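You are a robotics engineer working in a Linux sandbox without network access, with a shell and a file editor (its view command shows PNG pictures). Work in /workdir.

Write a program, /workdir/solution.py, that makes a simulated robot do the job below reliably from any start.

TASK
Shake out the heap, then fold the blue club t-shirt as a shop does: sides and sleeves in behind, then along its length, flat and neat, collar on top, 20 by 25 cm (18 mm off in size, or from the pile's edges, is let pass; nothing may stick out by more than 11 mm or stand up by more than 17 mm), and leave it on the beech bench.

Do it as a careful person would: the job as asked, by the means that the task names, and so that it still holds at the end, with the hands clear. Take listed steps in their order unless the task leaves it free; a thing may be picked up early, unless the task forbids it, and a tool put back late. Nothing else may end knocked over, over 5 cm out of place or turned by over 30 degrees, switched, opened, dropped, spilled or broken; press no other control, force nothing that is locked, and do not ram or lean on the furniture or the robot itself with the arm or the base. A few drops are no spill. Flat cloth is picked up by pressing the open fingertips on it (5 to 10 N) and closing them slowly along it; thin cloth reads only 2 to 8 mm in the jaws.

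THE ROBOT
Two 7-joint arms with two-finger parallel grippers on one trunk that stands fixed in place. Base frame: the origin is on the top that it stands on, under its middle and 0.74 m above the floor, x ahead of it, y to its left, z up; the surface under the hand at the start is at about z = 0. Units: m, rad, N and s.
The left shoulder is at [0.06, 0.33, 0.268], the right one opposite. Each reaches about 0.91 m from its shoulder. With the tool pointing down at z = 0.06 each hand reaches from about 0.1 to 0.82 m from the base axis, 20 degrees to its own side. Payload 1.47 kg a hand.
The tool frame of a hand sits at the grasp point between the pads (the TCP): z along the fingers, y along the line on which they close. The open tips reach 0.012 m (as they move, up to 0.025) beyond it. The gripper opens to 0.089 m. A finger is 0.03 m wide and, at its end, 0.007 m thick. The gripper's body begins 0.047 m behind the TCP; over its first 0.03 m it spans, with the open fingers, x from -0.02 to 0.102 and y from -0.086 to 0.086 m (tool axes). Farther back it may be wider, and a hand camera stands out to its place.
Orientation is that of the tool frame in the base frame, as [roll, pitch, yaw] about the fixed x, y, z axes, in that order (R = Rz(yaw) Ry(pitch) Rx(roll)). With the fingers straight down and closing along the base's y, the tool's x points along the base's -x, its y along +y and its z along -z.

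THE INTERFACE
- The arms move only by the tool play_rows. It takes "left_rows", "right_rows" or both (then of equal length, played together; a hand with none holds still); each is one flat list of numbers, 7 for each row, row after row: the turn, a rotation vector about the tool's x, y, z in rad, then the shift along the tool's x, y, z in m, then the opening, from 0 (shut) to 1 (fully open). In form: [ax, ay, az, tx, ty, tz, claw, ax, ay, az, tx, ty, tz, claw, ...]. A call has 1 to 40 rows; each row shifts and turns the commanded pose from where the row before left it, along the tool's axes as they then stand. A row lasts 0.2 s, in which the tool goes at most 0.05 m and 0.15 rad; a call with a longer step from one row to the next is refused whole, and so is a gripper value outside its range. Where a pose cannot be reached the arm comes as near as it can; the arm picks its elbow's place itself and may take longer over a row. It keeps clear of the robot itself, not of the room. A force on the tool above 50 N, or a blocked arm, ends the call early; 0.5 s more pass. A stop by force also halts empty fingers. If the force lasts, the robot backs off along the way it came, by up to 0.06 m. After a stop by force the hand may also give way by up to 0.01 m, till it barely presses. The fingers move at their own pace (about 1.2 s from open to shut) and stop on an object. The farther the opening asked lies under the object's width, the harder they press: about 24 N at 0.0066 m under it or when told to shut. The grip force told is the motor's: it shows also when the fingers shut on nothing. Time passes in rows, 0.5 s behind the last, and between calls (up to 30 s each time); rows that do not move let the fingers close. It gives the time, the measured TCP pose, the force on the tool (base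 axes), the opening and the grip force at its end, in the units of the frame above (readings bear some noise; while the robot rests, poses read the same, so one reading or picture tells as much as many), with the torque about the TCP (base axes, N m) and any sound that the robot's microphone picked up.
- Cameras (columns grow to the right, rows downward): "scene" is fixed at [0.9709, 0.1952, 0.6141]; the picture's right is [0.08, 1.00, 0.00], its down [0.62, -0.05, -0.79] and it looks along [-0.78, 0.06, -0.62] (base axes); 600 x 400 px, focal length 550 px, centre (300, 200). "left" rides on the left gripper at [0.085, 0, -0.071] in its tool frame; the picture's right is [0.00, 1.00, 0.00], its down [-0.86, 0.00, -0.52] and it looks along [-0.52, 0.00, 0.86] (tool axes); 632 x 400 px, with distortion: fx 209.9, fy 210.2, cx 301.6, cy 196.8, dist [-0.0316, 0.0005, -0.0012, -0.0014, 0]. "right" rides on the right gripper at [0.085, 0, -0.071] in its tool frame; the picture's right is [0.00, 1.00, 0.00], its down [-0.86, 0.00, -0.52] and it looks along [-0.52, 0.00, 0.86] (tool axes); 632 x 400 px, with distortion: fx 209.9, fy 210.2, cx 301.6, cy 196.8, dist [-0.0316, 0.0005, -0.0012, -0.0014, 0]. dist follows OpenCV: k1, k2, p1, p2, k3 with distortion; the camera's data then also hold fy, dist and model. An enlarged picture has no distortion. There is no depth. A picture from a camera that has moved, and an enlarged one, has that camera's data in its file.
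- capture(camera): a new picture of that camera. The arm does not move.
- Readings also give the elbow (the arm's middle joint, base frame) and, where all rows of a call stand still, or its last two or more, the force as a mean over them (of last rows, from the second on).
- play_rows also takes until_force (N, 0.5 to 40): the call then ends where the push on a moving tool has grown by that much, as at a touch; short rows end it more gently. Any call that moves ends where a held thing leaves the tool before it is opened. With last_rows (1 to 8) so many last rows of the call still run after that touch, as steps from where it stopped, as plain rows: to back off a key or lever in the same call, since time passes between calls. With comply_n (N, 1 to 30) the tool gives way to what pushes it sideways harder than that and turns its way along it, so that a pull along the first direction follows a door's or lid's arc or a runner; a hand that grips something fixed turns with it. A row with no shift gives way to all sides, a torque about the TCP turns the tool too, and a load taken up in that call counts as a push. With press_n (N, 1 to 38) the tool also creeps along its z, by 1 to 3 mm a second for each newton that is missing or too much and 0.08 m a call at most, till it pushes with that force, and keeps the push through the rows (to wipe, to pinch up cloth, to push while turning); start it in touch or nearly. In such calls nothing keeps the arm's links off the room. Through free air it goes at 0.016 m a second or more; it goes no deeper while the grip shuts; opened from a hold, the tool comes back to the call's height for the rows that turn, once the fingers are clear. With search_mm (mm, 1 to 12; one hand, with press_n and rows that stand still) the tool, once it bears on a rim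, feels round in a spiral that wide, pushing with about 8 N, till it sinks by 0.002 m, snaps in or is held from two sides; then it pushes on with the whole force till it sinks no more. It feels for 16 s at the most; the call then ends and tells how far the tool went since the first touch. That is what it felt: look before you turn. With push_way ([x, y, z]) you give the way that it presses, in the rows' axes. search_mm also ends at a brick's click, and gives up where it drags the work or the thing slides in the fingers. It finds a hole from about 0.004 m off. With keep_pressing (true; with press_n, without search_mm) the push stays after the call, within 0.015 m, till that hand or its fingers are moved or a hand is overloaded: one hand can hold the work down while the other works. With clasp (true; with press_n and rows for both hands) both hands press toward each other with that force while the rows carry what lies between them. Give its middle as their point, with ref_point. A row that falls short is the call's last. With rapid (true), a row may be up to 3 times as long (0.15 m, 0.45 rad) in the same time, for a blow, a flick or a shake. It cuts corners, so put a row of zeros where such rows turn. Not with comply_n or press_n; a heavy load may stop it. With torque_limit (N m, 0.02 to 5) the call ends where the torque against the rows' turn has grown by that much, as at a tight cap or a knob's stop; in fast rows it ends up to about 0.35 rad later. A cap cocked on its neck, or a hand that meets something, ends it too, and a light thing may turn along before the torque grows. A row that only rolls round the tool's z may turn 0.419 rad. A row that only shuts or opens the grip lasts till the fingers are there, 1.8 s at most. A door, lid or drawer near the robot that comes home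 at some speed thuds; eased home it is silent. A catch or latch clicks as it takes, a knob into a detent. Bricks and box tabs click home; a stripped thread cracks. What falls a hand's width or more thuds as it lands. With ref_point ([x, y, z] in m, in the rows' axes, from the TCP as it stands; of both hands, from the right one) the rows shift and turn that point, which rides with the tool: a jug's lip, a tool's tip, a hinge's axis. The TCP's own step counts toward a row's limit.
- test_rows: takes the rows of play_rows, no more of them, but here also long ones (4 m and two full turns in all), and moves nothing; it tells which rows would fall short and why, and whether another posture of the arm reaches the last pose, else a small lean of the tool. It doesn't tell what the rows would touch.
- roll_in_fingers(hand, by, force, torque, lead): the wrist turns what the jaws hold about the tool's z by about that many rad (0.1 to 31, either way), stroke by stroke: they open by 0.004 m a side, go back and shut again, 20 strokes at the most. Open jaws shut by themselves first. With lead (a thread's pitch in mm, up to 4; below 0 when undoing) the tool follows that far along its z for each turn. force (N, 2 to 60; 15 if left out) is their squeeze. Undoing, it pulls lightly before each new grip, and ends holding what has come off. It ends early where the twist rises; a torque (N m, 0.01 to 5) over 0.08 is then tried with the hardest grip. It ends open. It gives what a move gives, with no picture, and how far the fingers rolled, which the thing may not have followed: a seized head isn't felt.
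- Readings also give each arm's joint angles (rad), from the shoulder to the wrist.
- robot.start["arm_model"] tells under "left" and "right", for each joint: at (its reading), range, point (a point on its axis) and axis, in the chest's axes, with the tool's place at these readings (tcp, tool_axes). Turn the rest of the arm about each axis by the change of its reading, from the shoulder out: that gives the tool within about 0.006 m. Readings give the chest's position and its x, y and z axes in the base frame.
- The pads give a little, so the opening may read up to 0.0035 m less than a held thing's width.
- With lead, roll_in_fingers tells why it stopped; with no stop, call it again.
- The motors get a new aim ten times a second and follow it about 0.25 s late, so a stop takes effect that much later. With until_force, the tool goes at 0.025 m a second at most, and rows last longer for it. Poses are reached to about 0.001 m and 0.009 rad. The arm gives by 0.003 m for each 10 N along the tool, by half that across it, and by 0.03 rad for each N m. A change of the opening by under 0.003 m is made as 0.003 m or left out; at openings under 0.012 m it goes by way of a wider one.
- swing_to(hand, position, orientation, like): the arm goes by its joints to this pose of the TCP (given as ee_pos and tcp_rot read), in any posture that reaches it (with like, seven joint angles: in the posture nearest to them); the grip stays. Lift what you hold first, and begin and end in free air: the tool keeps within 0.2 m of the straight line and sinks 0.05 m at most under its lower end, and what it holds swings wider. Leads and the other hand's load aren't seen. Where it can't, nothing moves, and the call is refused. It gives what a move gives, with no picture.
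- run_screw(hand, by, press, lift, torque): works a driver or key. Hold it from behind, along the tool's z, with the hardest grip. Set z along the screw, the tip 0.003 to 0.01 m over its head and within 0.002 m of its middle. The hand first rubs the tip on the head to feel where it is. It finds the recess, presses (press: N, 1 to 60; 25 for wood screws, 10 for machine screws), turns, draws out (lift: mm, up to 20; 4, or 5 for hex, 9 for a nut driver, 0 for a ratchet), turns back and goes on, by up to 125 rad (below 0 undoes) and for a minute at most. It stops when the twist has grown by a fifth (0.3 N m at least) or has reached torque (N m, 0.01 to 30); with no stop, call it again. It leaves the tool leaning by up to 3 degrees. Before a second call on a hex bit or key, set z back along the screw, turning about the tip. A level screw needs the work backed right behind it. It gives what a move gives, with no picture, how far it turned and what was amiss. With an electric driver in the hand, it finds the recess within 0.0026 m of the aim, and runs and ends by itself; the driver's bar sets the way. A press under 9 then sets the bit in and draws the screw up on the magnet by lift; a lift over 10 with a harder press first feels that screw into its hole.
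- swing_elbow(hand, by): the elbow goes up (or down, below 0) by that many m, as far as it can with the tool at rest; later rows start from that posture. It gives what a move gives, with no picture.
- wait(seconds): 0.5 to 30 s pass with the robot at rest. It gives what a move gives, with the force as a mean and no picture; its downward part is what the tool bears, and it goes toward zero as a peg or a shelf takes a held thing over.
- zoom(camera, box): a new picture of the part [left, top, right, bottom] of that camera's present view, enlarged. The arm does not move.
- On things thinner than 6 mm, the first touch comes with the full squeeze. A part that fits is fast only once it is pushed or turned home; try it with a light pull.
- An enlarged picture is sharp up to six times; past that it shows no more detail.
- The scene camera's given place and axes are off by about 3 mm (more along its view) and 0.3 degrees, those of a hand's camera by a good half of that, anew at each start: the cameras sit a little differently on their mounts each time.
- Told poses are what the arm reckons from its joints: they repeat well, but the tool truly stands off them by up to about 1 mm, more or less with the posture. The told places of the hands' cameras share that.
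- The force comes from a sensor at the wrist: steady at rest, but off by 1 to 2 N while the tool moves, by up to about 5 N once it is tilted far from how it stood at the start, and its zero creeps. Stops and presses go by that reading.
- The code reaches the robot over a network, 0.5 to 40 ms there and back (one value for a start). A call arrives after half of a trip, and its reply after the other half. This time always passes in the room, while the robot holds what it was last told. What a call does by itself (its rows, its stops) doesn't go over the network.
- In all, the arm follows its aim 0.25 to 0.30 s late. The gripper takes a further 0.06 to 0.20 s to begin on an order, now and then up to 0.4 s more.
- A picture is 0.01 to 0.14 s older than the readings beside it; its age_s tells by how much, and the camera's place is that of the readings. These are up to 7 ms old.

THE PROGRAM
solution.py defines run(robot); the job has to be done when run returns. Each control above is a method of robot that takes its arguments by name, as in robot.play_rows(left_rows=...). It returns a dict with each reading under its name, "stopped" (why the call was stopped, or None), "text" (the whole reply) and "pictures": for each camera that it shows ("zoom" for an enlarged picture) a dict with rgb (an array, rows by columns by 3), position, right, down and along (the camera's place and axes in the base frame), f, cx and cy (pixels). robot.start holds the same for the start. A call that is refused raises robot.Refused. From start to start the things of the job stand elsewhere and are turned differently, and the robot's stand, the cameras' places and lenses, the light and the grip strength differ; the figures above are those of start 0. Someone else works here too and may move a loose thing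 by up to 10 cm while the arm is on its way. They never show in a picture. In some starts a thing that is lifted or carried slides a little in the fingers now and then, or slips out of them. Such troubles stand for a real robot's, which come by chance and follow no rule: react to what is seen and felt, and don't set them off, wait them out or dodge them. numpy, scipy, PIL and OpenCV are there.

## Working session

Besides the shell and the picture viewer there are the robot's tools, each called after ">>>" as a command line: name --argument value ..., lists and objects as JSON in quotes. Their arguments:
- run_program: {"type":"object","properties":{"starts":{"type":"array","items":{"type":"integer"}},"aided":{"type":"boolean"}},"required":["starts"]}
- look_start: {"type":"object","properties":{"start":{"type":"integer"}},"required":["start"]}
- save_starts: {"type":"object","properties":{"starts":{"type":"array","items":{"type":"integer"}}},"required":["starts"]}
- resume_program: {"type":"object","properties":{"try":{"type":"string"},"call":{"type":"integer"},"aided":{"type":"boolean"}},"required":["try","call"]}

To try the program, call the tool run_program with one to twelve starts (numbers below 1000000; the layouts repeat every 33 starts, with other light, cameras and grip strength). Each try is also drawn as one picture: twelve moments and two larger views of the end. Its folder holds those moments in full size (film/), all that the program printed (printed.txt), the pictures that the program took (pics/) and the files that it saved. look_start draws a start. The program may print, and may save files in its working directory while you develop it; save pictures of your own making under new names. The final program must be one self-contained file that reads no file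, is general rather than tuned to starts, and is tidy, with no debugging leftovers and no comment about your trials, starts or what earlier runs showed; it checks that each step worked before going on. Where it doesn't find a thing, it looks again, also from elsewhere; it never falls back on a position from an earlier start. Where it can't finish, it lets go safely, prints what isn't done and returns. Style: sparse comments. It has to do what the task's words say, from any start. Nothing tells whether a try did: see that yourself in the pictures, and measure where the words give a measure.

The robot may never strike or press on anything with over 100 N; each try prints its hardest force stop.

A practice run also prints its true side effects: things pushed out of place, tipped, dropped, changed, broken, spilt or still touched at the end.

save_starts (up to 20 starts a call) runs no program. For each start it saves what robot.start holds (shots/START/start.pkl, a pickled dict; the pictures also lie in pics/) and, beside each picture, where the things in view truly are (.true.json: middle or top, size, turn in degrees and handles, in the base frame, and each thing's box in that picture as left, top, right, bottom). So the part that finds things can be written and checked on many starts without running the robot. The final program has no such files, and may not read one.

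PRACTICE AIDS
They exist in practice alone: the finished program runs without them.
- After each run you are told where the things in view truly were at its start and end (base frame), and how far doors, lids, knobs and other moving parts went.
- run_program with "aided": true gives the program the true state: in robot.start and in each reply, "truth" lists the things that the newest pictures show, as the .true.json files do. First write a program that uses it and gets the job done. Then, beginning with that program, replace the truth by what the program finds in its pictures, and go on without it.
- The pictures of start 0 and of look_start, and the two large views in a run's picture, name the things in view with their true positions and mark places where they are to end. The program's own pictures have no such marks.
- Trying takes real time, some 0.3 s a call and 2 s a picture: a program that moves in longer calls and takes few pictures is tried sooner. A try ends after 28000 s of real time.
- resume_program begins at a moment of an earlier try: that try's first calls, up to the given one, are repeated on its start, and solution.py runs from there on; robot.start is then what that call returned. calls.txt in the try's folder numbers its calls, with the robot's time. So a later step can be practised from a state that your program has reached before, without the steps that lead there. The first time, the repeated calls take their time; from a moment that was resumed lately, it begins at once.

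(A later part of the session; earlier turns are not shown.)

```bash
cd /workdir; cat src/a_base.py src/b_see.py
```

```text
import pickle, time  # dev
import itertools
from collections import Counter, namedtuple

import cv2
import numpy as np
from scipy import ndimage
from scipy.spatial.transform import Rotation

HANDS = ("left", "right")
SIDE = {"left": 1, "right": -1}
SHOULDER = {h: np.array([0.06, 0.33 * s]) for h, s in SIDE.items()}
SHOULDER_Z = 0.268
TIP = 0.025          # shut fingertips beyond the TCP
ARM = 0.625          # longest comfortable span from shoulder to wrist
WRIST_TURN = 2.85    # most yaw of a hand from its arm's heading
CLEAR_Z = 0.16       # fingertip height for travel
UP = np.array([0.0, 0.0, 1.0])
LOG, T0 = open("log.txt", "a"), time.time()  # dev
def note(*a): print(f"[{time.time() - T0:.0f}]", *[np.round(x, 3).tolist() if isinstance(x, (np.ndarray, float)) else x for x in a], file=LOG, flush=True)  # dev


class Trouble(Exception):
    """A step went wrong in a way that a fresh look may mend."""


def norm(v):
    return np.linalg.norm(v, axis=-1)


def unit(v):
    v = np.asarray(v, float)
    return v / (norm(v)[..., None] + 1e-12)


def heading(v):
    return np.arctan2(v[..., 1], v[..., 0])


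def way(angle):
    return np.stack([np.cos(angle), np.sin(angle)], -1)


def perp(v):
    return np.stack([-v[..., 1], v[..., 0]], -1)


def dot(a, b):
    return (a * b).sum(-1)


def wrap(angle):
    return (angle + np.pi) % (2 * np.pi) - np.pi


def over(value, limit):
    return np.maximum(value - limit, 0)


def pose(xy, z, yaw, lean=(0, 0), claw=0.0):
    """Fingertips at xy, z; the camera on the side that yaw points to; the fingers swung toward lean."""
    return np.array([*xy, z, yaw, *lean, claw], float)


def lifted(p, z=None, claw=None):
    return np.array([*p[:2], p[2] if z is None else z, *p[3:6], p[6] if claw is None else claw])


def tool(p):
    turn = Rotation.from_rotvec([p[5], -p[4], 0]) * Rotation.from_rotvec(UP * p[3])
    axes = turn.as_matrix() * [1, -1, -1]
    return p[:3] - TIP * axes[:, 2], axes


def wrist(r, z, tilt):
    """Reach and height over the shoulder of the wrist, for fingertips r out and swung outward by tilt."""
    return (r - 0.272 * np.sin(tilt) - 0.076 * np.cos(tilt),
            z + 0.272 * np.cos(tilt) - 0.076 * np.sin(tilt) - SHOULDER_Z)


def easy_lean(hand, xy, z):
    """The least lean at which the arm holds a hand there, neither stretched nor cramped."""
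    out = xy - SHOULDER[hand]
    tilts = np.array(sorted(np.arange(-0.4, 1.21, 0.02), key=abs))
    reach, height = wrist(norm(out), z, tilts)
    strain = over(np.hypot(reach, height), ARM - 0.015) + over(0.25, reach)
    return unit(out) * tilts[np.argmin(strain)]


class Arms:
    def __init__(self, robot):
        self.robot = robot
        self.state = robot.start
        self.claw = {h: min(self.gap(h) / 0.089, 1.0) for h in HANDS}

    def gap(self, hand):
        return self.state[hand + "_finger_gap"]

    def force(self, hand):
        return np.array(self.state[hand + "_force"])

    def joints(self, hand):
        return np.array(self.state[hand + "_joint angles"])

    def frame(self, hand):
        return (np.array(self.state[hand + "_ee_pos"]),
                Rotation.from_euler("xyz", self.state[hand + "_tcp_rot"]).as_matrix())

    def pose(self, hand):
        tcp, axes = self.frame(hand)
        tip, along = tcp + TIP * axes[:, 2], axes[:, 2]
        lean = unit(along[:2]) * np.arccos(np.clip(-along[2], -1, 1))
        yaw = heading(Rotation.from_rotvec([-lean[1], lean[0], 0]).apply(axes[:, 0]))
        rough = heading(tip[:2] - SHOULDER[hand]) + SIDE[hand] * self.joints(hand)[6]
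        return pose(tip[:2], tip[2], rough + wrap(yaw - rough), lean, self.claw[hand])

    def rows(self, hand, path):
        tcp, axes = self.frame(hand)
        rows = []
        for p in path:
            to, turned = tool(p)
            rows += [*Rotation.from_matrix(axes.T @ turned).as_rotvec(), *(axes.T @ (to - tcp)), p[6]]
            tcp, axes = to, turned
        return [float(v) for v in rows]

    def play(self, paths, **options):
        """Plays one pose a row; tells why the call stopped early, if it did."""
        count = len(next(iter(paths.values())))
        for first in range(0, count, 40):
            part = {h: path[first:first + 40] for h, path in paths.items()}
            self.state = self.robot.play_rows(**{h + "_rows": self.rows(h, p) for h, p in part.items()}, **options)
            self.claw.update({h: p[-1][6] for h, p in part.items()})
            note("   play", self.state["clock"], count, options, *[x for h in paths for x in (h[0], self.pose(h)[:3], self.gap(h), self.force(h), self.joints(h).round(1), round(self.state[h + '_elbow'][0], 2))], self.state["stopped"] or "")  # dev
            if "out of reach" in self.state["text"]:
                note("   !!", [l for l in self.state["text"].split("\n") if "out of reach" in l])  # dev
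                if any(norm(self.pose(h)[:3] - p[-1][:3]) > 0.012 or abs(self.pose(h)[3] - p[-1][3]) > 0.2
                       for h, p in part.items()):
                    raise Trouble("a hand fell short")
            if self.state["stopped"]:
                if "until_force" not in options or "limit" in self.state["stopped"] or "blocked" in self.state["stopped"]:
                    raise Trouble(self.state["stopped"])
                return self.state["stopped"]

    def paths(self, ways, step, turn):
        """Cuts equally many waypoints for each hand into rows."""
        points = {h: [self.pose(h), *w] for h, w in ways.items()}
        paths = {h: [] for h in ways}
        for i in range(len(next(iter(ways.values())))):
            legs = {h: p[i + 1] - p[i] for h, p in points.items()}
            count = max(max(norm(d[:3]) / step, (abs(d[3]) + norm(d[4:6])) / turn) for d in legs.values())
            count = max(1, int(np.ceil(count)))
            for h, leg in legs.items():
                paths[h] += [lifted(points[h][i] + leg * k / count, claw=points[h][i + 1][6])
                             for k in range(1, count + 1)]
        return paths

    def move(self, ways, step=0.045, **options):
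        if step > 0.045:
            return self.play(self.paths(ways, step, 0.3), rapid=True, **options)
        return self.play(self.paths(ways, step, 0.13), **options)

    def can(self, ways):
        paths = self.paths(ways, 0.15, 0.7)
        try:
            reply = self.robot.test_rows(**{h + "_rows": self.rows(h, p) for h, p in paths.items()})
        except self.robot.Refused as refusal:
            note("   test refused", str(refusal))  # dev
            return False
        if "fall short" in reply["text"]: note("   test:", reply["text"])  # dev
        return "would fall short" not in reply["text"]

    def swing(self, hand, p):
        """Goes by the joints, ending with the elbow over the arm's own line; False if the robot refuses."""
        now, joints = self.pose(hand), self.joints(hand)
        if norm(now[:3] - p[:3]) < 0.004 and norm(now[3:6] - p[3:6]) < 0.03 and abs(joints[2]) < 0.5:
            return True
        tcp, axes = tool(p)
        out = heading(p[:2] - SHOULDER[hand])
        like = np.array([-SIDE[hand] * out, -0.3, 0, 1.9, 0, 1.3, SIDE[hand] * (p[3] - out)])
        try:
            self.state = self.robot.swing_to(hand=hand, position=tcp.tolist(), like=like.tolist(),
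                                             orientation=Rotation.from_matrix(axes).as_euler("xyz").tolist())
        except self.robot.Refused as refusal:
            note("   swing refused", hand, p, str(refusal))  # dev
            return False
        note("   swing", self.state["clock"], hand[0], self.pose(hand), self.joints(hand).round(1), self.state["stopped"] or "")  # dev
        if self.state["stopped"]:
            raise Trouble(self.state["stopped"])
        return True

    def travel(self, goals):
        """Takes the hands through free air to their goals, whichever can go first."""
        waiting = [h for h, p in goals.items() if not self.swing(h, p)]
        if waiting and (len(waiting) == len(goals) or not self.swing(waiting[0], goals[waiting[0]])):
            return False
        claws = {h: [lifted(self.pose(h), claw=p[6])] for h, p in goals.items() if abs(p[6] - self.claw[h]) > 0.05}
        if claws:
            self.play(claws)
        return True

    def open_hands(self):
        self.state = self.robot.play_rows(**{h + "_rows": [0, 0, 0, 0, 0, 0, 0.5] for h in HANDS})
        self.claw = dict.fromkeys(HANDS, 0.5)

    def picture(self, camera):
        reply = self.robot.capture(camera=camera)
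        if "truth" in reply: self.truth = reply["truth"]  # dev
        return reply["pictures"][camera]

    def zoom(self, camera, box):
        return self.robot.zoom(camera=camera, box=[int(v) for v in box])["pictures"]["zoom"]


WORLD = (-0.3, -0.9), (0.95, 0.9)
TUB, TUB_Z = np.array([0.296, 0.226]), 0.085
Corner = namedtuple("Corner", "xy out turn")


def project(pic, points):
    d = points - pic["position"]
    depth = np.maximum(d @ pic["along"], 1e-3)
    x, y = d @ pic["right"] / depth, d @ pic["down"] / depth
    if "dist" in pic:
        k1, k2, p1, p2, _ = pic["dist"]
        r2 = np.minimum(x * x + y * y, 6.0)
        k = 1 + k1 * r2 + k2 * r2 * r2
        x, y = x * k + 2 * p1 * x * y + p2 * (r2 + 2 * x * x), y * k + p1 * (r2 + 2 * y * y) + 2 * p2 * x * y
    return np.stack([pic["f"] * x + pic["cx"], pic.get("fy", pic["f"]) * y + pic["cy"]], -1)


class Grid:
    """Square cells on the bench's plane; rows run along x, columns along y."""

    def __init__(self, low, high, cell):
        self.low, self.cell = np.array(low, float), cell
        self.shape = tuple(np.ceil((np.array(high) - self.low) / cell).astype(int))

    def points(self):
        return self.xy(np.moveaxis(np.indices(self.shape, np.float32), 0, -1))

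    def xy(self, index):
        return self.low + index * self.cell

    def index(self, xy):
        return (xy - self.low) / self.cell

    def at(self, field, xy):
        i = np.rint(self.index(xy)).astype(int)
        return field[np.clip(i[..., 0], 0, self.shape[0] - 1), np.clip(i[..., 1], 0, self.shape[1] - 1)]

    def pixels(self, pic, z=0.0):
        xy = self.points()
        return (project(pic, np.dstack([xy, np.full(self.shape, z)])) - 0.5).astype(np.float32)

    def depth(self, mask):
        """Signed distance into the mask."""
        return (ndimage.distance_transform_edt(mask) - ndimage.distance_transform_edt(~mask)) * self.cell


def sample(image, pixels):
    return cv2.remap(image, pixels[..., 0], pixels[..., 1], cv2.INTER_LINEAR)


def disc(radius):
    return cv2.getStructuringElement(cv2.MORPH_ELLIPSE, (2 * radius + 1, 2 * radius + 1))


def morph(mask, operation, radius):
    return cv2.morphologyEx(mask.astype(np.uint8), operation, disc(radius)) > 0


def largest(mask):
    labels, count = ndimage.label(mask)
    return labels == 1 + np.argmax(np.bincount(labels.ravel())[1:]) if count else mask


def logs(rgb, blur):
    return np.log(cv2.GaussianBlur(rgb.astype(np.float32), (0, 0), blur) + 4)


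def blueness(rgb, blur=0.8):
    light = logs(rgb, blur)
    return light[..., 2] - light[..., 0]


def past_fingers(pic):
    """Where a hand's camera sees past its own open gripper."""
    mask = np.ones(pic["rgb"].shape[:2], np.uint8)
    outline = [(0, 400), (0, 385), (110, 315), (195, 222), (228, 222), (235, 275), (195, 342), (412, 342),
               (370, 275), (375, 222), (408, 222), (490, 315), (632, 385), (632, 400)]
    cv2.fillPoly(mask, [np.array(outline)], 0)
    return mask


def find_tub(pics, known=None):
    """Fits the tub's bright rim round a pale inside: (match, middle, turn), and the match at the known place."""
    grid = Grid(*WORLD, 0.004) if known is None else Grid(known[0] - 0.34, known[0] + 0.34, 0.004)
    rim, pale, count = (np.zeros(grid.shape, np.float32) for _ in range(3))
    for pic in pics:
        pixels = grid.pixels(pic, TUB_Z)
        seen = sample(past_fingers(pic), pixels) > 0
        light = logs(pic["rgb"], 0.7)[..., 2]
        ridge = np.clip(light - cv2.morphologyEx(light, cv2.MORPH_OPEN, disc(3)), 0, 0.15) / 0.15
        blue = sample(blueness(pic["rgb"], 2), pixels)
        wood = np.percentile(blue[seen], 30) if seen.any() else 0
        rim += seen * sample(ridge, pixels)
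        pale += seen * (blue > wood + 0.2) * (blue < wood + 0.8)
        count += seen
    rim, pale = cv2.GaussianBlur(rim / np.maximum(count, 1), (0, 0), 0.8), pale / np.maximum(count, 1)
    offsets = (np.moveaxis(np.indices((111, 111)), 0, -1) - 55) * grid.cell
    best, stayed = (-np.inf, None, None), 0
    for turn in np.radians(np.arange(0, 180, 2)):
        out = beyond_tub(offsets, turn)
        line, inside, round_it = np.exp(-(out / 0.003) ** 2), out < -0.04, (out > 0.01) & (out < 0.025)
        score = (cv2.filter2D(rim, -1, line / line.sum() - round_it / round_it.sum())
                 + 0.3 * cv2.filter2D(pale, -1, inside / inside.sum() - round_it / round_it.sum()))
        i = np.unravel_index(np.argmax(score), score.shape)
        if score[i] > best[0]:
            best = score[i], grid.xy(np.array(i)), turn
        if known is not None and abs(np.sin(turn - known[1])) < 0.05:
            stayed = max(stayed, score[norm(grid.points() - known[0]) < 0.01].max())
    return best, stayed


def beyond_tub(offsets, turn):
    return (np.abs(offsets @ np.array([way(turn), perp(way(turn))]).T) - TUB / 2).max(-1)


class Bench:
    """A map of the bench: where cloth may lie, and what the hands must keep off."""

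    def __init__(self, pics):
        grid = self.grid = Grid(*WORLD, 0.005)
        views = []
        for pic in pics:
            pixels = grid.pixels(pic)
            light = sample(logs(pic["rgb"], 1.2), pixels)
            seen = (sample(past_fingers(pic), pixels) > 0) & (light[..., 0] > np.log(30))
            views.append((seen, light[..., 0] - light[..., 1], light[..., 1] - light[..., 2]))
        blue = [seen & (rg + gb < -0.15) for seen, rg, gb in views]
        self.shirt = largest(morph(sum(blue) >= min(2, len(pics)), cv2.MORPH_OPEN, 1))
        if not self.shirt.any():
            raise Trouble("the shirt is not in view")
        outside = -grid.depth(self.shirt)
        wood, floor, other = (np.zeros(grid.shape) for _ in range(3))
        for (seen, rg, gb), shirt in zip(views, blue):
            ring = seen & (outside > 0.02) & (outside < 0.12) & (gb > 0.15)
            if ring.sum() < 100:
                continue
            ring &= gb > 0.7 * np.percentile(gb[ring], 80)
            tint = gb - np.median(gb[ring])
            red = rg - 0.5 * gb
            red = cv2.GaussianBlur(red - np.median(red[ring]), (0, 0), 1.2)
            is_wood = seen & (tint > -0.13) & (tint < 0.2) & (red < 0.04) & (red > -0.08)
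            is_floor = seen & (tint > -0.1) & (tint < 0.3) & (red >= 0.04) & (red < 0.25)
            wood += is_wood | shirt
            floor += morph(is_floor, cv2.MORPH_OPEN, 2)
            other += seen & ~is_wood & ~is_floor & ~shirt
        self.votes = wood, floor, other  # dev
        free = morph((2 * wood > other) & (wood > floor), cv2.MORPH_CLOSE, 2) | self.shirt
        free = morph(free, cv2.MORPH_OPEN, 5)
        labels, _ = ndimage.label(free)
        free = labels == np.bincount(labels[self.shirt & free], minlength=2).argmax()
        void = morph(~free & (floor + wood > 0), cv2.MORPH_OPEN, 7)
        xy = grid.points()
        body = (norm(xy) < 0.06) | (norm(xy - SHOULDER["left"]) < 0.07) | (norm(xy - SHOULDER["right"]) < 0.07)
        self.free = free & ~body
        self.solid = morph(~free & ~void, cv2.MORPH_OPEN, 2) | body
        top = cv2.fillConvexPoly(np.zeros(grid.shape, np.uint8), cv2.convexHull(np.argwhere(free)[:, ::-1].astype(np.int32)), 1)
        self.wall_field = grid.depth(~morph(self.solid & (top == 0), cv2.MORPH_OPEN, 8))
        self.tub = None
        self.add_tub(pics)

    def add_tub(self, pics):
        (match, middle, turn), _ = find_tub(pics, self.tub)
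        note("TUB", match, middle, np.degrees(turn))  # dev
        if match > 0.2:
            self.tub = middle, turn
            taken = beyond_tub(self.grid.points() - middle, turn) < 0.004
            self.free, self.solid = self.free & ~taken, self.solid | taken
        self.room_field, self.air_field = self.grid.depth(self.free), self.grid.depth(~self.solid)

    def tub_moved(self, pics):
        if self.tub is None:
            return False
        (match, middle, _), stayed = find_tub(pics, self.tub)
        note("  tub check", match, stayed, middle - self.tub[0])  # dev
        return match > 0.2 and stayed < 0.65 * match

    def room(self, xy):
        return self.grid.at(self.room_field, xy)

    def air(self, xy):
        return self.grid.at(self.air_field, xy)

    def wall(self, xy):
        return self.grid.at(self.wall_field, xy)


class Shape:
    """The shirt as seen from above: its mask, and its outline anticlockwise in steps of STEP."""
    STEP = 0.002

    def __init__(self, whole, tiles):
        coarse = Grid(*WORLD, 0.004)
        xy = coarse.points()[self.find(whole, coarse)]
        grid = self.grid = Grid(xy.min(0) - 0.03, xy.max(0) + 0.03, 0.0005)
        total = sample(whole["rgb"], grid.pixels(whole, 0.004)).astype(np.float32) * 1e-3
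        weight = np.full(grid.shape, 1e-3, np.float32)
        for tile in tiles:
            pixels = grid.pixels(tile, 0.004)
            rows, cols = tile["rgb"].shape[:2]
            inside = np.minimum(np.minimum(pixels[..., 0], cols - 1 - pixels[..., 0]),
                                np.minimum(pixels[..., 1], rows - 1 - pixels[..., 1]))
            share = np.clip((inside - 2) / 20, 0, 1)
            total += sample(tile["rgb"], pixels) * share[..., None]
            weight += share
        self.rgb = total / weight[..., None]
        self.blue = blueness(self.rgb, 1.5)
        level = np.percentile(self.blue, 90) * 0.5 + np.percentile(self.blue, 10) * 0.5
        mask = largest(morph(morph(self.blue > level, cv2.MORPH_OPEN, 2), cv2.MORPH_CLOSE, 8))
        self.mask = ndimage.binary_fill_holes(mask)
        self.area = self.mask.sum() * grid.cell ** 2
        self.middle = grid.xy(np.array(ndimage.center_of_mass(self.mask)))
        self.depth_field = grid.depth(self.mask)
        ring = cv2.findContours(self.mask.astype(np.uint8), cv2.RETR_EXTERNAL, cv2.CHAIN_APPROX_NONE)[0][0]
        ring = ndimage.gaussian_filter1d(grid.xy(ring[:, 0, ::-1]), 3, axis=0, mode="wrap")
        if dot(perp(ring), np.roll(ring, -1, 0)).sum() < 0:
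            ring = ring[::-1]
        self.outline = resample(ring, self.STEP)
        self.out = outward(self.outline, 3)
        self.corners = self.find_corners()
        xy, inside = grid.points()[::8, ::8], self.depth_field[::8, ::8] > 0.004
        light = logs(self.rgb, 1.5)
        tint = light[::8, ::8] - np.median(light[self.mask], 0)
        self.cells = xy[::2, ::2][inside[::2, ::2]]
        self.orange = xy[inside & (tint[..., 0] > 0.35) & (tint[..., 2] < 0.02)]
        self.white = xy[inside & (tint[..., 0] > 0.5) & (tint[..., 2] > 0.1)]

    @staticmethod
    def find(pic, grid):
        pixels = grid.pixels(pic, 0.004)
        blue = (sample(blueness(pic["rgb"]), pixels) > 0.15) & (sample(past_fingers(pic), pixels) > 0)
        mask = largest(morph(blue, cv2.MORPH_OPEN, 1))
        if mask.sum() * grid.cell ** 2 < 0.006:
            raise Trouble("the shirt is not in view")
        return mask

    def depth(self, xy):
        return self.grid.at(self.depth_field, xy)

    def find_corners(self, reach=0.03, least=0.6):
        k = int(reach / self.STEP)
        before = unit(self.outline - np.roll(self.outline, k, 0))
        after = unit(np.roll(self.outline, -k, 0) - self.outline)
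        turn = wrap(heading(after) - heading(before))
        peaks = np.flatnonzero((turn >= min(least, turn.max())) & (turn == ndimage.maximum_filter1d(turn, k + 1, mode="wrap")))
        return [Corner(self.outline[i], unit(before[i] - after[i]), turn[i]) for i in peaks]


class Box:
    """The rectangle that a folded shirt fills, with up toward the collar, and how neatly it does."""

    def __init__(self, shape, up):
        turn = heading(up)
        for slack in (0.6, 0.2, 0.1):
            off = wrap(4 * (heading(shape.out) - turn)) / 4
            turn += np.average(off, weights=np.exp(-(off / slack) ** 2))
        self.up, self.right = way(turn), -perp(way(turn))
        own, out = (v @ np.array([self.right, self.up]).T for v in (shape.outline, shape.out))
        edges = [s * own[s * out[:, k] > min(0.8, 0.9 * (s * out[:, k]).max()), k] for k in (0, 1) for s in (-1, 1)]
        left, right, low, high = (np.percentile(e, 60) for e in edges)
        self.size = np.array([left + right, low + high])
        self.middle = (right - left) / 2 * self.right + (high - low) / 2 * self.up
        self.outline = own - [(right - left) / 2, (high - low) / 2]
        self.proud = np.r_[-self.outline.min(0), self.outline.max(0)] - np.tile(self.size / 2, 2)
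        self.filled = shape.area / self.size.prod()

    def at(self, u, v):
        return self.middle + u * self.right + v * self.up
```

```bash
cd /workdir; cat src/b_tee.py src/c_plan.py
```

```text
def resample(points, step):
    run = np.r_[0, np.cumsum(norm(np.diff(points, axis=0)))]
    return np.stack([np.interp(np.arange(0, run[-1], step), run, points[:, k]) for k in (0, 1)], 1)


def outward(ring, reach):
    return -perp(unit(np.roll(ring, -reach, 0) - np.roll(ring, reach, 0)))


def mirrored(half):
    return np.r_[half, half[::-1] * [-1, 1]]


# The shirt laid flat, as (across, up from the middle of the hem).
HEM, ARMPIT, CUFF, SLEEVE, SEAM, COLLAR, NECK = map(np.array, (
    (0.177, 0), (0.177, 0.291), (0.211, 0.279), (0.267, 0.371), (0.149, 0.451), (0.053, 0.494), (0, 0.477)))
TEE = mirrored(np.array([(0, 0), HEM, ARMPIT, CUFF, SLEEVE, SEAM, (0.066, 0.478), COLLAR, (0.027, 0.481), NECK]))
TEE_AREA = 0.181
TEE_RING = resample(TEE, 0.006)
TEE_OUT = outward(TEE_RING, 1)
TEE_GRID = Grid((-0.6, -0.4), (0.6, 0.9), 0.004)
TEE_DEPTH = TEE_GRID.depth(cv2.fillPoly(np.zeros(TEE_GRID.shape, np.uint8), [np.rint(TEE_GRID.index(TEE)[:, ::-1]).astype(int)], 1) > 0)


def on_print(uv):
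    """How near points of the front lie to its lettering and to its rings."""
    text = norm(np.maximum(np.abs(uv - [0, 0.269]) - [0.07, 0.013], 0))
    rings = np.abs(norm(np.abs(uv - [0, 0.349]) - 0.028) - 0.02)
    cross = norm(np.maximum(np.abs(uv - [0, 0.349]) - 0.03, 0))
    return np.minimum(text, cross + 0.004), rings


class Tee:
    """The flat shirt's outline put at some place and turn on what is seen."""

    def __init__(self, hem, up):
        self.hem, self.up, self.right = hem, up, -perp(up)

    def at(self, uv, side=1):
        uv = np.asarray(uv)
        return self.hem + side * uv[..., :1] * self.right + uv[..., 1:] * self.up

    def turned(self, uv, side=1):
        return self.at(uv, side) - self.hem

    def own(self, xy):
        return (xy - self.hem) @ np.array([self.right, self.up]).T

    def match(self, shape, part, slack):
        """For points of the outline: how well the seen outline runs along them, and where."""
        points, out = self.at(TEE_RING[part]), self.turned(TEE_OUT[part])
        ring, ring_out = shape.outline[::2], shape.out[::2]
        misfit = (norm(points[:, None] - ring) / slack) ** 2 + (1 - out @ ring_out.T) / 0.1
        i = misfit.argmin(1)
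        return np.exp(-0.5 * misfit[np.arange(len(i)), i]), ring[i]

    def snug(self, shape, part=slice(None), slacks=(0.02, 0.015, 0.01, 0.01)):
        tee = self
        for slack in slacks:
            weight, seen = tee.match(shape, part, slack)
            points, out = tee.at(TEE_RING[part]), tee.turned(TEE_OUT[part])
            pivot = points.mean(0)
            rows = np.c_[out, dot(perp(points - pivot), out) / 0.1]
            step = np.linalg.solve(rows.T * weight @ rows + 0.5 * np.eye(3), rows.T * weight @ dot(seen - points, out))
            turn = step[2] / 0.1
            spin = np.array([way(turn), perp(way(turn))])
            tee = Tee(pivot + step[:2] + (tee.hem - pivot) @ spin, tee.up @ spin)
        return tee

    def rate(self, shape):
        self.fits = self.match(shape, slice(None), 0.01)[0]
        self.spill = (TEE_GRID.at(TEE_DEPTH, self.own(shape.cells)) < -0.015).mean() * shape.area
        white, orange = on_print(self.own(shape.white))[0], on_print(self.own(shape.orange))[1]
        self.printed = (np.exp(-(white / 0.01) ** 2).sum() + np.exp(-(orange / 0.008) ** 2).sum()) * 0.004 ** 2
        self.front = self.printed > 0.0003
        self.score = (0.006 * (self.fits * np.where(TEE_RING[:, 1] > 0.27, 1.3, 1)).sum() - 12 * self.spill
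                      + 150 * self.printed)
        return self.score


def recognise(shape):
    """The places of the flat outline that explain the picture best, best first."""
    grid = Grid(shape.middle - 0.6, shape.middle + 0.6, 0.008)
    ring, out = shape.outline[::3], shape.out[::3]
    found = []
    for turn in np.radians(np.arange(0, 360, 5)):
        tee = Tee(np.zeros(2), way(turn))
        i, j = np.nonzero(out @ tee.turned(TEE_OUT).T > 0.96)
        cells = np.clip(np.rint(grid.index(ring[i] - tee.at(TEE_RING[j]))).astype(int), 0, min(grid.shape) - 1)
        votes = np.zeros(grid.shape, np.float32)
        np.add.at(votes, tuple(cells.T), 1)
        votes = cv2.GaussianBlur(votes, (0, 0), 1.2)
        peaks = np.argwhere((votes == ndimage.maximum_filter(votes, 5)) & (votes > 0.4 * votes.max()))
        for peak in sorted(peaks, key=lambda p: -votes[tuple(p)])[:6]:
            found.append(Tee(grid.xy(peak), way(turn)))
    found = [tee.snug(shape) for tee in sorted(found, key=lambda t: -t.rate(shape))[:30]]
    return sorted(found, key=lambda t: -t.rate(shape))


def off_line(point, a, b):
    t = np.clip(dot(point - a, b - a) / (dot(b - a, b - a) + 1e-9), 0, 1)
    return norm(a + (b - a) * t[..., None] - point)


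def arm_strain(hand, xy, farthest):
    """How far a hand at xy is beyond what its arm does with ease, in metres."""
    r = norm(xy - SHOULDER[hand])
    return (over(r, farthest) + over(0.24, r) + over(0.16, norm(xy)) + over(0.12, off_line(np.zeros(2), SHOULDER[hand], xy))
            + over(0.2, norm(xy - SHOULDER[hand] * [1, -1])) + over(-0.05, xy[..., 0] - 0.1))


def pair_strain(left, right, farthest):
    a, b = SHOULDER["left"], SHOULDER["right"]
    apart = np.minimum(off_line(left, b, right), off_line(right, a, left))
    crossed = ((dot(perp(left - a), b - a) * dot(perp(left - a), right - a) < 0)
               & (dot(perp(right - b), a - b) * dot(perp(right - b), left - b) < 0))
    return (arm_strain("left", left, farthest) + arm_strain("right", right, farthest)
            + over(0.16, np.where(crossed, -apart, apart)))


def spot_strain(bench, xy):
    """How far a hand that comes down at xy lacks room."""
    return over(0.075, bench.air(xy)) + over(0.13, bench.wall(xy)) + over(0.025, bench.room(xy))


def pinch_strain(bench, p, q):
    return (np.minimum(pair_strain(p, q, 0.68), pair_strain(q, p, 0.68)) + spot_strain(bench, p) + spot_strain(bench, q))


HAND_OUTLINE = np.array([(0.105, 0.025), (0.105, -0.025), (0.06, 0), (0.035, 0.075), (0.035, -0.075), (0, 0.075),
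                         (0, -0.075), (-0.03, 0.07), (-0.03, -0.07), (-0.04, 0.03), (-0.04, -0.03)])


def hand_outline(p):
    return p[:2] - 0.09 * p[4:6] + HAND_OUTLINE @ np.array([way(p[3]), perp(way(p[3]))])


def knock(bench, p):
    outline = hand_outline(p)
    return over(0.03, bench.wall(outline)).max() + (p[2] < 0.06) * over(0.012, bench.air(outline)).max()


def pinch_lean(hand, xy, yaw):
    """Leans a stretched arm's hand about the line on which it closes, so that both fingers still touch."""
    out, along = xy - SHOULDER[hand], way(yaw)
    for tilt in np.arange(0, 0.41, 0.05):
        lean = along * np.sign(dot(along, out)) * tilt
        top = out - 0.272 * np.sin(tilt) * unit(lean)
        radial = dot(unit(top), lean)
        if np.hypot(norm(top) - 0.076 * np.cos(radial), 0.272 * np.cos(tilt) - 0.076 * np.sin(radial) - SHOULDER_Z) < ARM:
            break
    return lean


def hands_apart(p, q):
    """The gap between the two grippers with their cameras."""
    spine = np.array([(0, -0.05), (0, -0.025), (0, 0), (0, 0.025), (0, 0.05), (0.025, 0), (0.05, 0), (0.075, 0)])
    a, b = (v[:2] - 0.09 * v[4:6] + spine @ np.array([way(v[3]), perp(way(v[3]))]) for v in (p, q))
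    return norm(a[:, None] - b).min() - 0.07


def turn_wrists(bench, ways):
    """The ways again, with each hand at a half turn that keeps its wrist in range and its camera clear; best first."""
    options = {}
    for hand, points in ways.items():
        options[hand] = []
        for half in range(-4, 5):
            turned = np.array(points) + [0, 0, 0, half * np.pi, 0, 0, 0]
            out = heading(turned[:, :2] - SHOULDER[hand])
            twist = np.abs(turned[:, 3] - out)
            turned[:, 3] = np.clip(turned[:, 3], out - WRIST_TURN, out + WRIST_TURN)
            worst = max(knock(bench, p) for p in turned)
            if twist[0] <= WRIST_TURN and worst < 0.01:
                cost = 3 * worst + 0.04 * over(twist.max(), WRIST_TURN) + 0.004 * over(twist.max(), 1.6)
                options[hand].append((cost, list(turned)))
    found = []
    for choice in itertools.product(*options.values()):
        costs, points = zip(*choice)
        gap = min(map(hands_apart, *points)) if len(points) == 2 else 1
        if gap > 0.012:
            found.append((sum(costs) + 0.3 * over(0.05, gap), dict(zip(ways, points))))
    return [ways for _, ways in sorted(found, key=lambda f: f[0])]


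class Places:
    """Every place and turn at which cloth might be laid, to be costed all at once."""

    def __init__(self, bench, sides):
        self.bench = bench
        xy = Grid((0.1, -0.6), (0.75, 0.6), 0.015).points().reshape(-1, 2)
        xy = xy[bench.room(xy) > 0.005]
        trails = way(np.radians(np.arange(0, 360, 7.5)))
        i, j, k = np.indices((len(xy), len(trails), len(sides))).reshape(3, -1)
        self.middle, self.trail = xy[i], trails[j]
        self.across = perp(self.trail) * np.array(list(sides))[k, None]
        self.cost = np.array(list(sides.values()), float)[k]

    def at(self, across, behind):
        return self.middle + across * self.across + behind * self.trail

    def need_room(self, points):
        for across, behind, weight in points:
            room = self.bench.room(self.at(across, behind))
            self.cost += weight * (over(0.012, room) + 0.05 * over(0.05, room))

    def keep(self, count):
        chosen = np.argsort(self.cost)[:count]
        self.middle, self.trail, self.across, self.cost = (
            v[chosen] for v in (self.middle, self.trail, self.across, self.cost))

    def ranked(self, count):
        """The cheapest places, each well apart from those before it."""
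        cost = self.cost.copy()
        for _ in range(count):
            i = np.argmin(cost)
            yield self.cost[i], self.middle[i], self.trail[i], self.across[i]
            cost[(norm(self.middle - self.middle[i]) < 0.035) & (dot(self.trail, self.trail[i]) > 0.97)] = np.inf


def plan_cone(bench, hand, length=0.52):
    """Where one hand should trail the hanging shirt out, so that two hands then reach its ends."""
    places = Places(bench, {1: 0})
    places.need_room([(a, b, 1) for a, b in ((0, 0), (0, 0.13), (0.06, 0.25), (-0.06, 0.25), (0.08, 0.4), (-0.08, 0.4), (0, length))])
    places.keep(20000)
    end, far = places.at(0, 0), places.at(0, length - 0.04)
    places.cost += 2 * (arm_strain(hand, end, 0.68) + arm_strain(hand, far, 0.7) + arm_strain(hand, places.at(0, length / 2), 0.7))
    places.cost += 2 * spot_strain(bench, end) + pinch_strain(bench, end, far) + pinch_strain(bench, end, places.at(0, length - 0.12))
    return places.ranked(3)


def plan_lay(bench, hold):
    """Places for laying down what two hands hold, cheapest first."""
    places = Places(bench, hold.sides)
    half = hold.span / 2
    places.cost += 2 * pair_strain(places.at(half, 0), places.at(-half, 0), 0.7)
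    places.keep(40000)
    places.need_room(hold.cloth)
    places.keep(15000)
    for behind, z in hold.path:
        left, right = places.at(half, behind), places.at(-half, behind)
        places.cost += pair_strain(left, right, np.interp(z, (0.02, 0.2, 0.4, 0.55), (0.7, 0.8, 0.81, 0.78)))
        for xy in (left, right):
            places.cost += over(0.13, bench.wall(xy)) + (z < 0.06) * 2 * over(0.07, bench.air(xy))
    for weight, pairs in hold.later:
        places.cost += weight * np.min([pinch_strain(bench, places.at(*p), places.at(*q)) for p, q in pairs], 0)
    return places.ranked(6)
```

```bash
cd /workdir; cat src/c_hold.py src/e_main.py
```

```text
OPEN = 0.5           # opening from which a pinch closes
CREST = 0.018        # height of the pinched ridge over the fingertips
WIDTH, LENGTH = 0.2, 0.25
HEM_EDGE, TOP_EDGE = np.array([WIDTH / 2, 0]), np.array([WIDTH / 2, 0.467])


class Grip:
    """A pinch at xy that raises a ridge along the given direction; the hand drifts by shift as it closes."""

    def __init__(self, xy, ridge, shift=(0, 0), own=None):
        self.xy, self.yaw, self.shift, self.own = np.array(xy), heading(ridge), np.array(shift, float), own

    def pose(self, hand):
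        return pose(self.xy, 0.008, self.yaw, pinch_lean(hand, self.xy, self.yaw), OPEN)


def corner_grip(corner, own=None):
    return Grip(corner.xy - 0.019 * corner.out, corner.out, -0.007 * corner.out, own)


def trailing(drop, drag=0.05):
    """The hands' way, as (behind their last place, height), that lays hanging cloth out behind them."""
    return [(drop - drag, drop + 0.04), (drop / 2, drop / 2 + 0.02), (0.04, 0.04), (0, 0.014)]


class Hold:
    """Two pinches and how the cloth is to be put down, in (toward the left hand, behind the hands)."""
    taut, shakes, wipe = True, 2, 0.0

    def __init__(self, name, left, right):
        self.name, self.grips = name, {"left": left, "right": right}
        self.line = left.xy - right.xy
        self.span, self.sides, self.later = norm(self.line), {1: 0, -1: 0}, []

    def same_face(self, toward):
        """The side that leaves the same face up, for cloth that now lies in the direction toward."""
        return 1 if dot(perp(toward), self.line) > 0 else -1


class BlindHold(Hold):
    """By two corners of unknown kind."""

    def __init__(self, left, right):
        super().__init__("blind", left, right)
        self.span = min(self.span + 0.03, 0.53)
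        a, drop = self.span / 2, np.interp(self.span, (0.32, 0.52), (0.45, 0.33))
        self.path = trailing(drop)
        foot = np.interp(self.span, (0.32, 0.52), (0.16, 0.1))
        self.cloth = [(x * np.interp(b, (0, 1), (a + 0.02, foot)), b * drop, 1 - 0.4 * b)
                      for x in (-1, -0.5, 0, 0.5, 1) for b in (0, 0.33, 0.67, 1)]
        if self.span > 0.44:
            self.later = [(0.5, [((s * a, 0), (-s * 0.1, 0.2))]) for s in (1, -1)]
        else:
            self.later = [(0.3, [((s * a, 0), (s * a, drop - 0.08))]) for s in (1, -1)]


class FlatHold(Hold):
    """By two known points of the shirt, to lay it out front up."""

    def __init__(self, name, left, right, tee):
        super().__init__(name, left, right)
        self.span = norm(left.own - right.own)
        across, middle = unit(left.own - right.own), (left.own + right.own) / 2
        behind = perp(across) * np.sign(dot(perp(across), [0, 0.25] - middle))

        def local(uv):
            return (np.array(uv) - middle) @ np.array([across, behind]).T

        drop = local(TEE)[:, 1].max() - 0.01
        self.path = trailing(drop)
        body = local([(u, v) for u in (-0.177, -0.09, 0, 0.09, 0.177) for v in (0, 0.12, 0.24, 0.35, 0.46)])
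        sleeves = local([(s * u, v) for s in (1, -1) for u, v in (CUFF, SLEEVE, (0.22, 0.36))])
        self.cloth = [(a, b, 0.7) for a, b in body if b > -0.03] + [(a, b, 0.4) for a, b in sleeves if b > -0.03]
        pairs = [local([(s * 0.1, 0.016), (s * 0.1, 0.45)]) for s in (1, -1)]
        self.later = [(3, [max(pairs, key=lambda p: p[:, 1].sum())] if name == "side" else pairs)]
        if name == "top":
            self.later.append((1, [local([(0.15, 0.016), (-0.15, 0.016)])]))
        side = self.same_face(tee.turned(behind)) * (-1 if name == "side" and not tee.front else 1)
        self.sides = {side: 0, -side: 0.25 if name == "side" else 0.15}


class SideFold(Hold):
    """By the ends of one fold line: its flap hangs behind, and the other flap is laid down first."""
    taut, shakes, wipe = False, 1, 0.03

    def __init__(self, left, right, tee):
        super().__init__("sides", left, right)
        self.span += 0.003
        turn = WIDTH - CREST
        self.path = [(-0.025, 2 * turn + 0.025), (turn, turn), (0.02, 0.02), (0, 0.008)]
        self.cloth = [(a, b, 1.5) for a in np.linspace(-0.26, 0.26, 7) for b in (-0.03, 0.08, turn + 0.015)]
        middle = WIDTH / 2 - CREST
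        self.later = [(4, [((0, middle - 0.088), (0, middle + 0.088))])]
        self.sides = {self.same_face(tee.turned([-left.own[0], 0])): 0}


class HalfFold(Hold):
    """By both edges halfway along: the hem's half is trailed in under the collar's half."""
    taut, shakes, wipe = False, 0, 0.03

    def __init__(self, left, right, up):
        super().__init__("half", left, right)
        self.span += 0.002
        drop = LENGTH - CREST
        self.path = [(drop + 0.03, drop + 0.025), (drop / 2 + 0.03, drop / 2), (0.04, 0.025), (0, 0.01)]
        self.cloth = [(a, b, 2) for a in (-0.12, 0, 0.12) for b in (-0.05, 0.08, 0.19, drop + 0.05)]
        self.sides = {self.same_face(up): 0}


def edge_anchor(shape, tee, own):
    """A pinch where the seen outline runs along the flat shirt's hem or shoulder, and how surely it does."""
    part = np.argsort(norm(TEE_RING - own))[:7]
    weight, seen = tee.match(shape, part, 0.016)
    up = np.array([0, 1 if own[1] > 0.2 else -1])
    out = tee.turned(up)
    point = tee.at(own) + out * np.median(dot(seen - tee.at(TEE_RING[part]), out))
    return np.mean(weight), Grip(point - 0.016 * out, out, own=own - 0.016 * up)


def corner_anchor(shape, tee, own):
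    """A pinch at the seen corner that best matches one of the flat shirt, and how well it does."""
    out = unit(own - [0, 0.2])

    def match(corner):
        return np.exp(-(norm(corner.xy - tee.at(own)) / 0.06) ** 2 - (1 - dot(corner.out, tee.turned(out))) ** 2 / 0.3)

    corner = max(shape.corners, key=match)
    return match(corner), corner_grip(corner, own - 0.019 * out)


def top_edge(u):
    return np.array([u, np.interp(abs(u), (0.066, SEAM[0], SLEEVE[0]), (0.478, SEAM[1], SLEEVE[1]))])


def known_holds(shape, tee):
    """Holds by parts of the shirt that lie open, as (worth, name, grip, grip)."""
    def best(anchors, shares):
        return sorted(((share * sure, grip) for (sure, grip), share in zip(anchors, shares)), key=lambda a: -a[0])[:2]

    def pairs(name, worth, first, second):
        return [(worth * (min(a[0], b[0]) + 0.1 * (a[0] + b[0])), name, a[1], b[1]) for a in first for b in second]

    found, hems, tops = [], [], []
    for s in (1, -1):
        hem = [edge_anchor(shape, tee, np.array([s * u, 0])) for u in (0.075, 0.1, 0.125, 0.15)]
        top = [edge_anchor(shape, tee, top_edge(s * u)) for u in (0.075, 0.1, 0.135, 0.18)]
        hem.append(corner_anchor(shape, tee, HEM * [s, 1]))
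        top.append(corner_anchor(shape, tee, SLEEVE * [s, 1]))
        found += pairs("side", 1, best(hem, (0.8, 1, 0.97, 0.9, 0.8)), best(top, (0.8, 1, 0.95, 0.7, 0.35)))
        hems.append(best(hem, (0.6, 0.7, 0.85, 1, 0.85)))
        tops.append(best(top, (0.8, 1, 0.9, 0.7, 0.7)))
    found += pairs("hem", 0.65, *hems) + pairs("top", 0.5, *tops)
    return [hold for hold in found if hold[0] > 0.25]


def fold_lines(shape, tee):
    """Pinches at the ends of each fold line beside which the shirt lies flat and square."""
    u, v = TEE_RING.T
    for s in (1, -1):
        stretches = ((v < 0.002) & (s * u > -0.03), (np.abs(s * u - HEM[0]) < 0.002) & (v < 0.27),
                     (v > 0.43) & (s * u > 0) & (s * u < 0.18))
        snug = tee.snug(shape, np.any(stretches, 0), (0.015, 0.01, 0.008, 0.008))
        fits = [snug.match(shape, part, 0.008)[0].mean() for part in stretches]
        ends = [edge_anchor(shape, snug, p * [s, 1]) for p in (HEM_EDGE, TOP_EDGE)]
        note("  fold line", s, np.array(fits), ends[0][0], ends[1][0])  # dev
        if min(fits) > 0.55 and min(ends[0][0], ends[1][0]) > 0.8:
            yield 1 + np.mean(fits), "sides", ends[0][1], ends[1][1]


def blind_holds(shape, held):
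    """Holds for a shirt that is not yet recognised; held tells where the hands last let it go."""
    corners = shape.corners
    if len(held) == 2:
        across = perp(unit(held[0] - held[1]))
        depth = [abs(dot(c.xy - held[0], across)) for c in corners]
    else:
        depth = [norm(c.xy - (held[0] if held else shape.middle)) for c in corners]
    fresh = [(d / max(depth)) ** 3 * np.interp(c.turn, (0.6, 1.5), (0.7, 1)) for c, d in zip(corners, depth)]
    found = [(0.1 + 0.08 * f, "cone", corner_grip(c), None) for c, f in zip(corners, fresh)]
    ends = [(min(corners, key=lambda c: norm(c.xy - xy)), 0.75) for xy in held]
    for (a, first), (b, second) in itertools.combinations([*zip(corners, fresh), *ends], 2):
        span = norm(a.xy - b.xy)
        if len(held) == 1:
            worth = 0.55 * np.interp(span, (0.41, 0.49), (0, 1))
        else:
            worth = 0.4 * np.interp(span, (0.16, 0.28, 0.38, 0.5), (0, 1, 1, 0.8)) * np.interp(max(depth), (0.1, 0.17), (0, 1))
        again = len(held) == 2 and all(norm(np.array(held) - c.xy).min() < 0.07 for c in (a, b))
        if held and not again and worth * first * second > 0.1:
            found.append((worth * first * second, "blind", corner_grip(a), corner_grip(b)))
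    return found


class Folder(Handler):
    """Decides from each look what to do next."""

    def __init__(self, robot):
        super().__init__(robot)
        self.last, self.up, self.area = None, None, 0
        self.stale, self.failed = Counter(), []

    def strip_hold(self, shape):
        """The pinches for the fold along the length, if the side folds came out neat."""
        box = Box(shape, self.up)
        note("STRIP", box.size, box.proud, box.filled, len(shape.orange))  # dev
        if abs(box.size[0] - WIDTH) > 0.035 or box.size[1] < 0.43 or max(box.proud[0], box.proud[2]) > 0.03:
            return []
        v = (-box.size[1] / 2 + box.outline[:, 1].max() - 0.006) / 2
        near = box.outline[np.abs(box.outline[:, 1] - v) < 0.02, 0]
        ends = np.median(near[near < 0]) + 0.014, np.median(near[near > 0]) - 0.014
        self.up = box.up
        return [(3, "half", *(Grip(box.at(u, v), box.right) for u in ends))]

    def finished(self, shape):
        box = Box(shape, self.up)
        note("PILE", box.size, box.proud, box.filled, len(shape.orange))  # dev
        return np.abs(box.size - [WIDTH, LENGTH]).max() < 0.06

    def options(self, shape):
        found = blind_holds(shape, self.held)
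        tee = recognise(shape)[0] if shape.area > 0.06 else None
        if tee: note("  tee", tee.score, tee.front, tee.printed * 1e3)  # dev
        if tee and tee.score > 0.57:
            trust = np.interp(tee.score, (0.55, 0.8), (0.5, 1))
            found += [(trust * worth, *rest) for worth, *rest in known_holds(shape, tee)]
            if tee.front:
                found += fold_lines(shape, tee)
        if self.last == "sides":
            found += self.strip_hold(shape)
        ranked = []
        for worth, name, a, b in found:
            grips = [g for g in (a, b) if g]
            worth *= 0.7 ** self.stale[name] * 0.5 ** sum(norm(g.xy - xy) < 0.015 for g in grips for xy in self.failed)
            if b is None:
                choices = [(arm_strain(h, a.xy, 0.7), (h, a)) for h in HANDS]
            else:
                choices = [(pair_strain(p.xy, q.xy, 0.7), (p, q)) for p, q in ((a, b), (b, a))]
            crowded = sum(spot_strain(self.bench, g.xy) for g in grips)
            ranked += [(worth * np.exp(-12 * strain - 4 * crowded), name, pair) for strain, pair in choices if strain < 0.09]
        return tee, sorted(ranked, key=lambda o: -o[0])

    def make_hold(self, name, pair, tee):
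        if name == "blind":
            return BlindHold(*pair)
        if name == "sides":
            return SideFold(*pair, tee)
        return HalfFold(*pair, self.up) if name == "half" else FlatHold(name, *pair, tee)

    def act(self, shape):
        """Makes the best move that the arms can reach."""
        tee, ranked = self.options(shape)
        for first in range(0, len(ranked), 6):
            planned = []
            for worth, name, pair in ranked[first:first + 6]:
                hold = None if name == "cone" else self.make_hold(name, pair, tee)
                places = list(plan_lay(self.bench, hold)) if hold else [(0,)]
                planned.append((worth * np.exp(-2 * places[0][0]), name, pair, hold, places))
                note("  option", name, worth, places[0][0], *[x for g in pair if g not in HANDS for x in (g.xy, g.own)])  # dev
            for _, name, pair, hold, places in sorted(planned, key=lambda o: -o[0]):
                self.failed += [g.xy for g in pair if isinstance(g, Grip)]
                if hold and not hold.taut: hold.wipe = self.variant["wipe"]  # dev
                if self.carry(hold, places) if hold else self.cone(*pair):
                    note("DID", name, self.arms.state["clock"])  # dev
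                    if name in ("sides", "half"):
                        self.up = way(heading(tee.up if name == "sides" else self.up) + self.turned)
                    self.last, self.area, self.failed = name, shape.area, []
                    return
        raise Trouble("no part of the shirt is within reach")

    def work(self):
        for _ in range(30):
            try:
                shape = self.look()
                if self.last == "half":
                    if self.finished(shape):
                        return True
                    self.held = []
                if time.time() - T0 > 4200: break  # dev
                if self.last and shape.area < self.area + 0.005:
                    self.stale[self.last] += self.last not in ("sides", "half", "cone")
                self.act(shape)
            except (Trouble, self.arms.robot.Refused) as trouble:
                note("TROUBLE", str(trouble))  # dev
                self.recover()
        return False


def run(robot):
    folder = Folder(robot)
    seed = int(abs(robot.start["pictures"]["scene"]["position"][0]) * 1e4)  # dev
    folder.variant = {"wipe": (0.022, 0.04)[seed % 2]}  # dev
    note("variant", folder.variant)  # dev
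    if not folder.work():
        print("The shirt is not folded neatly.")
```

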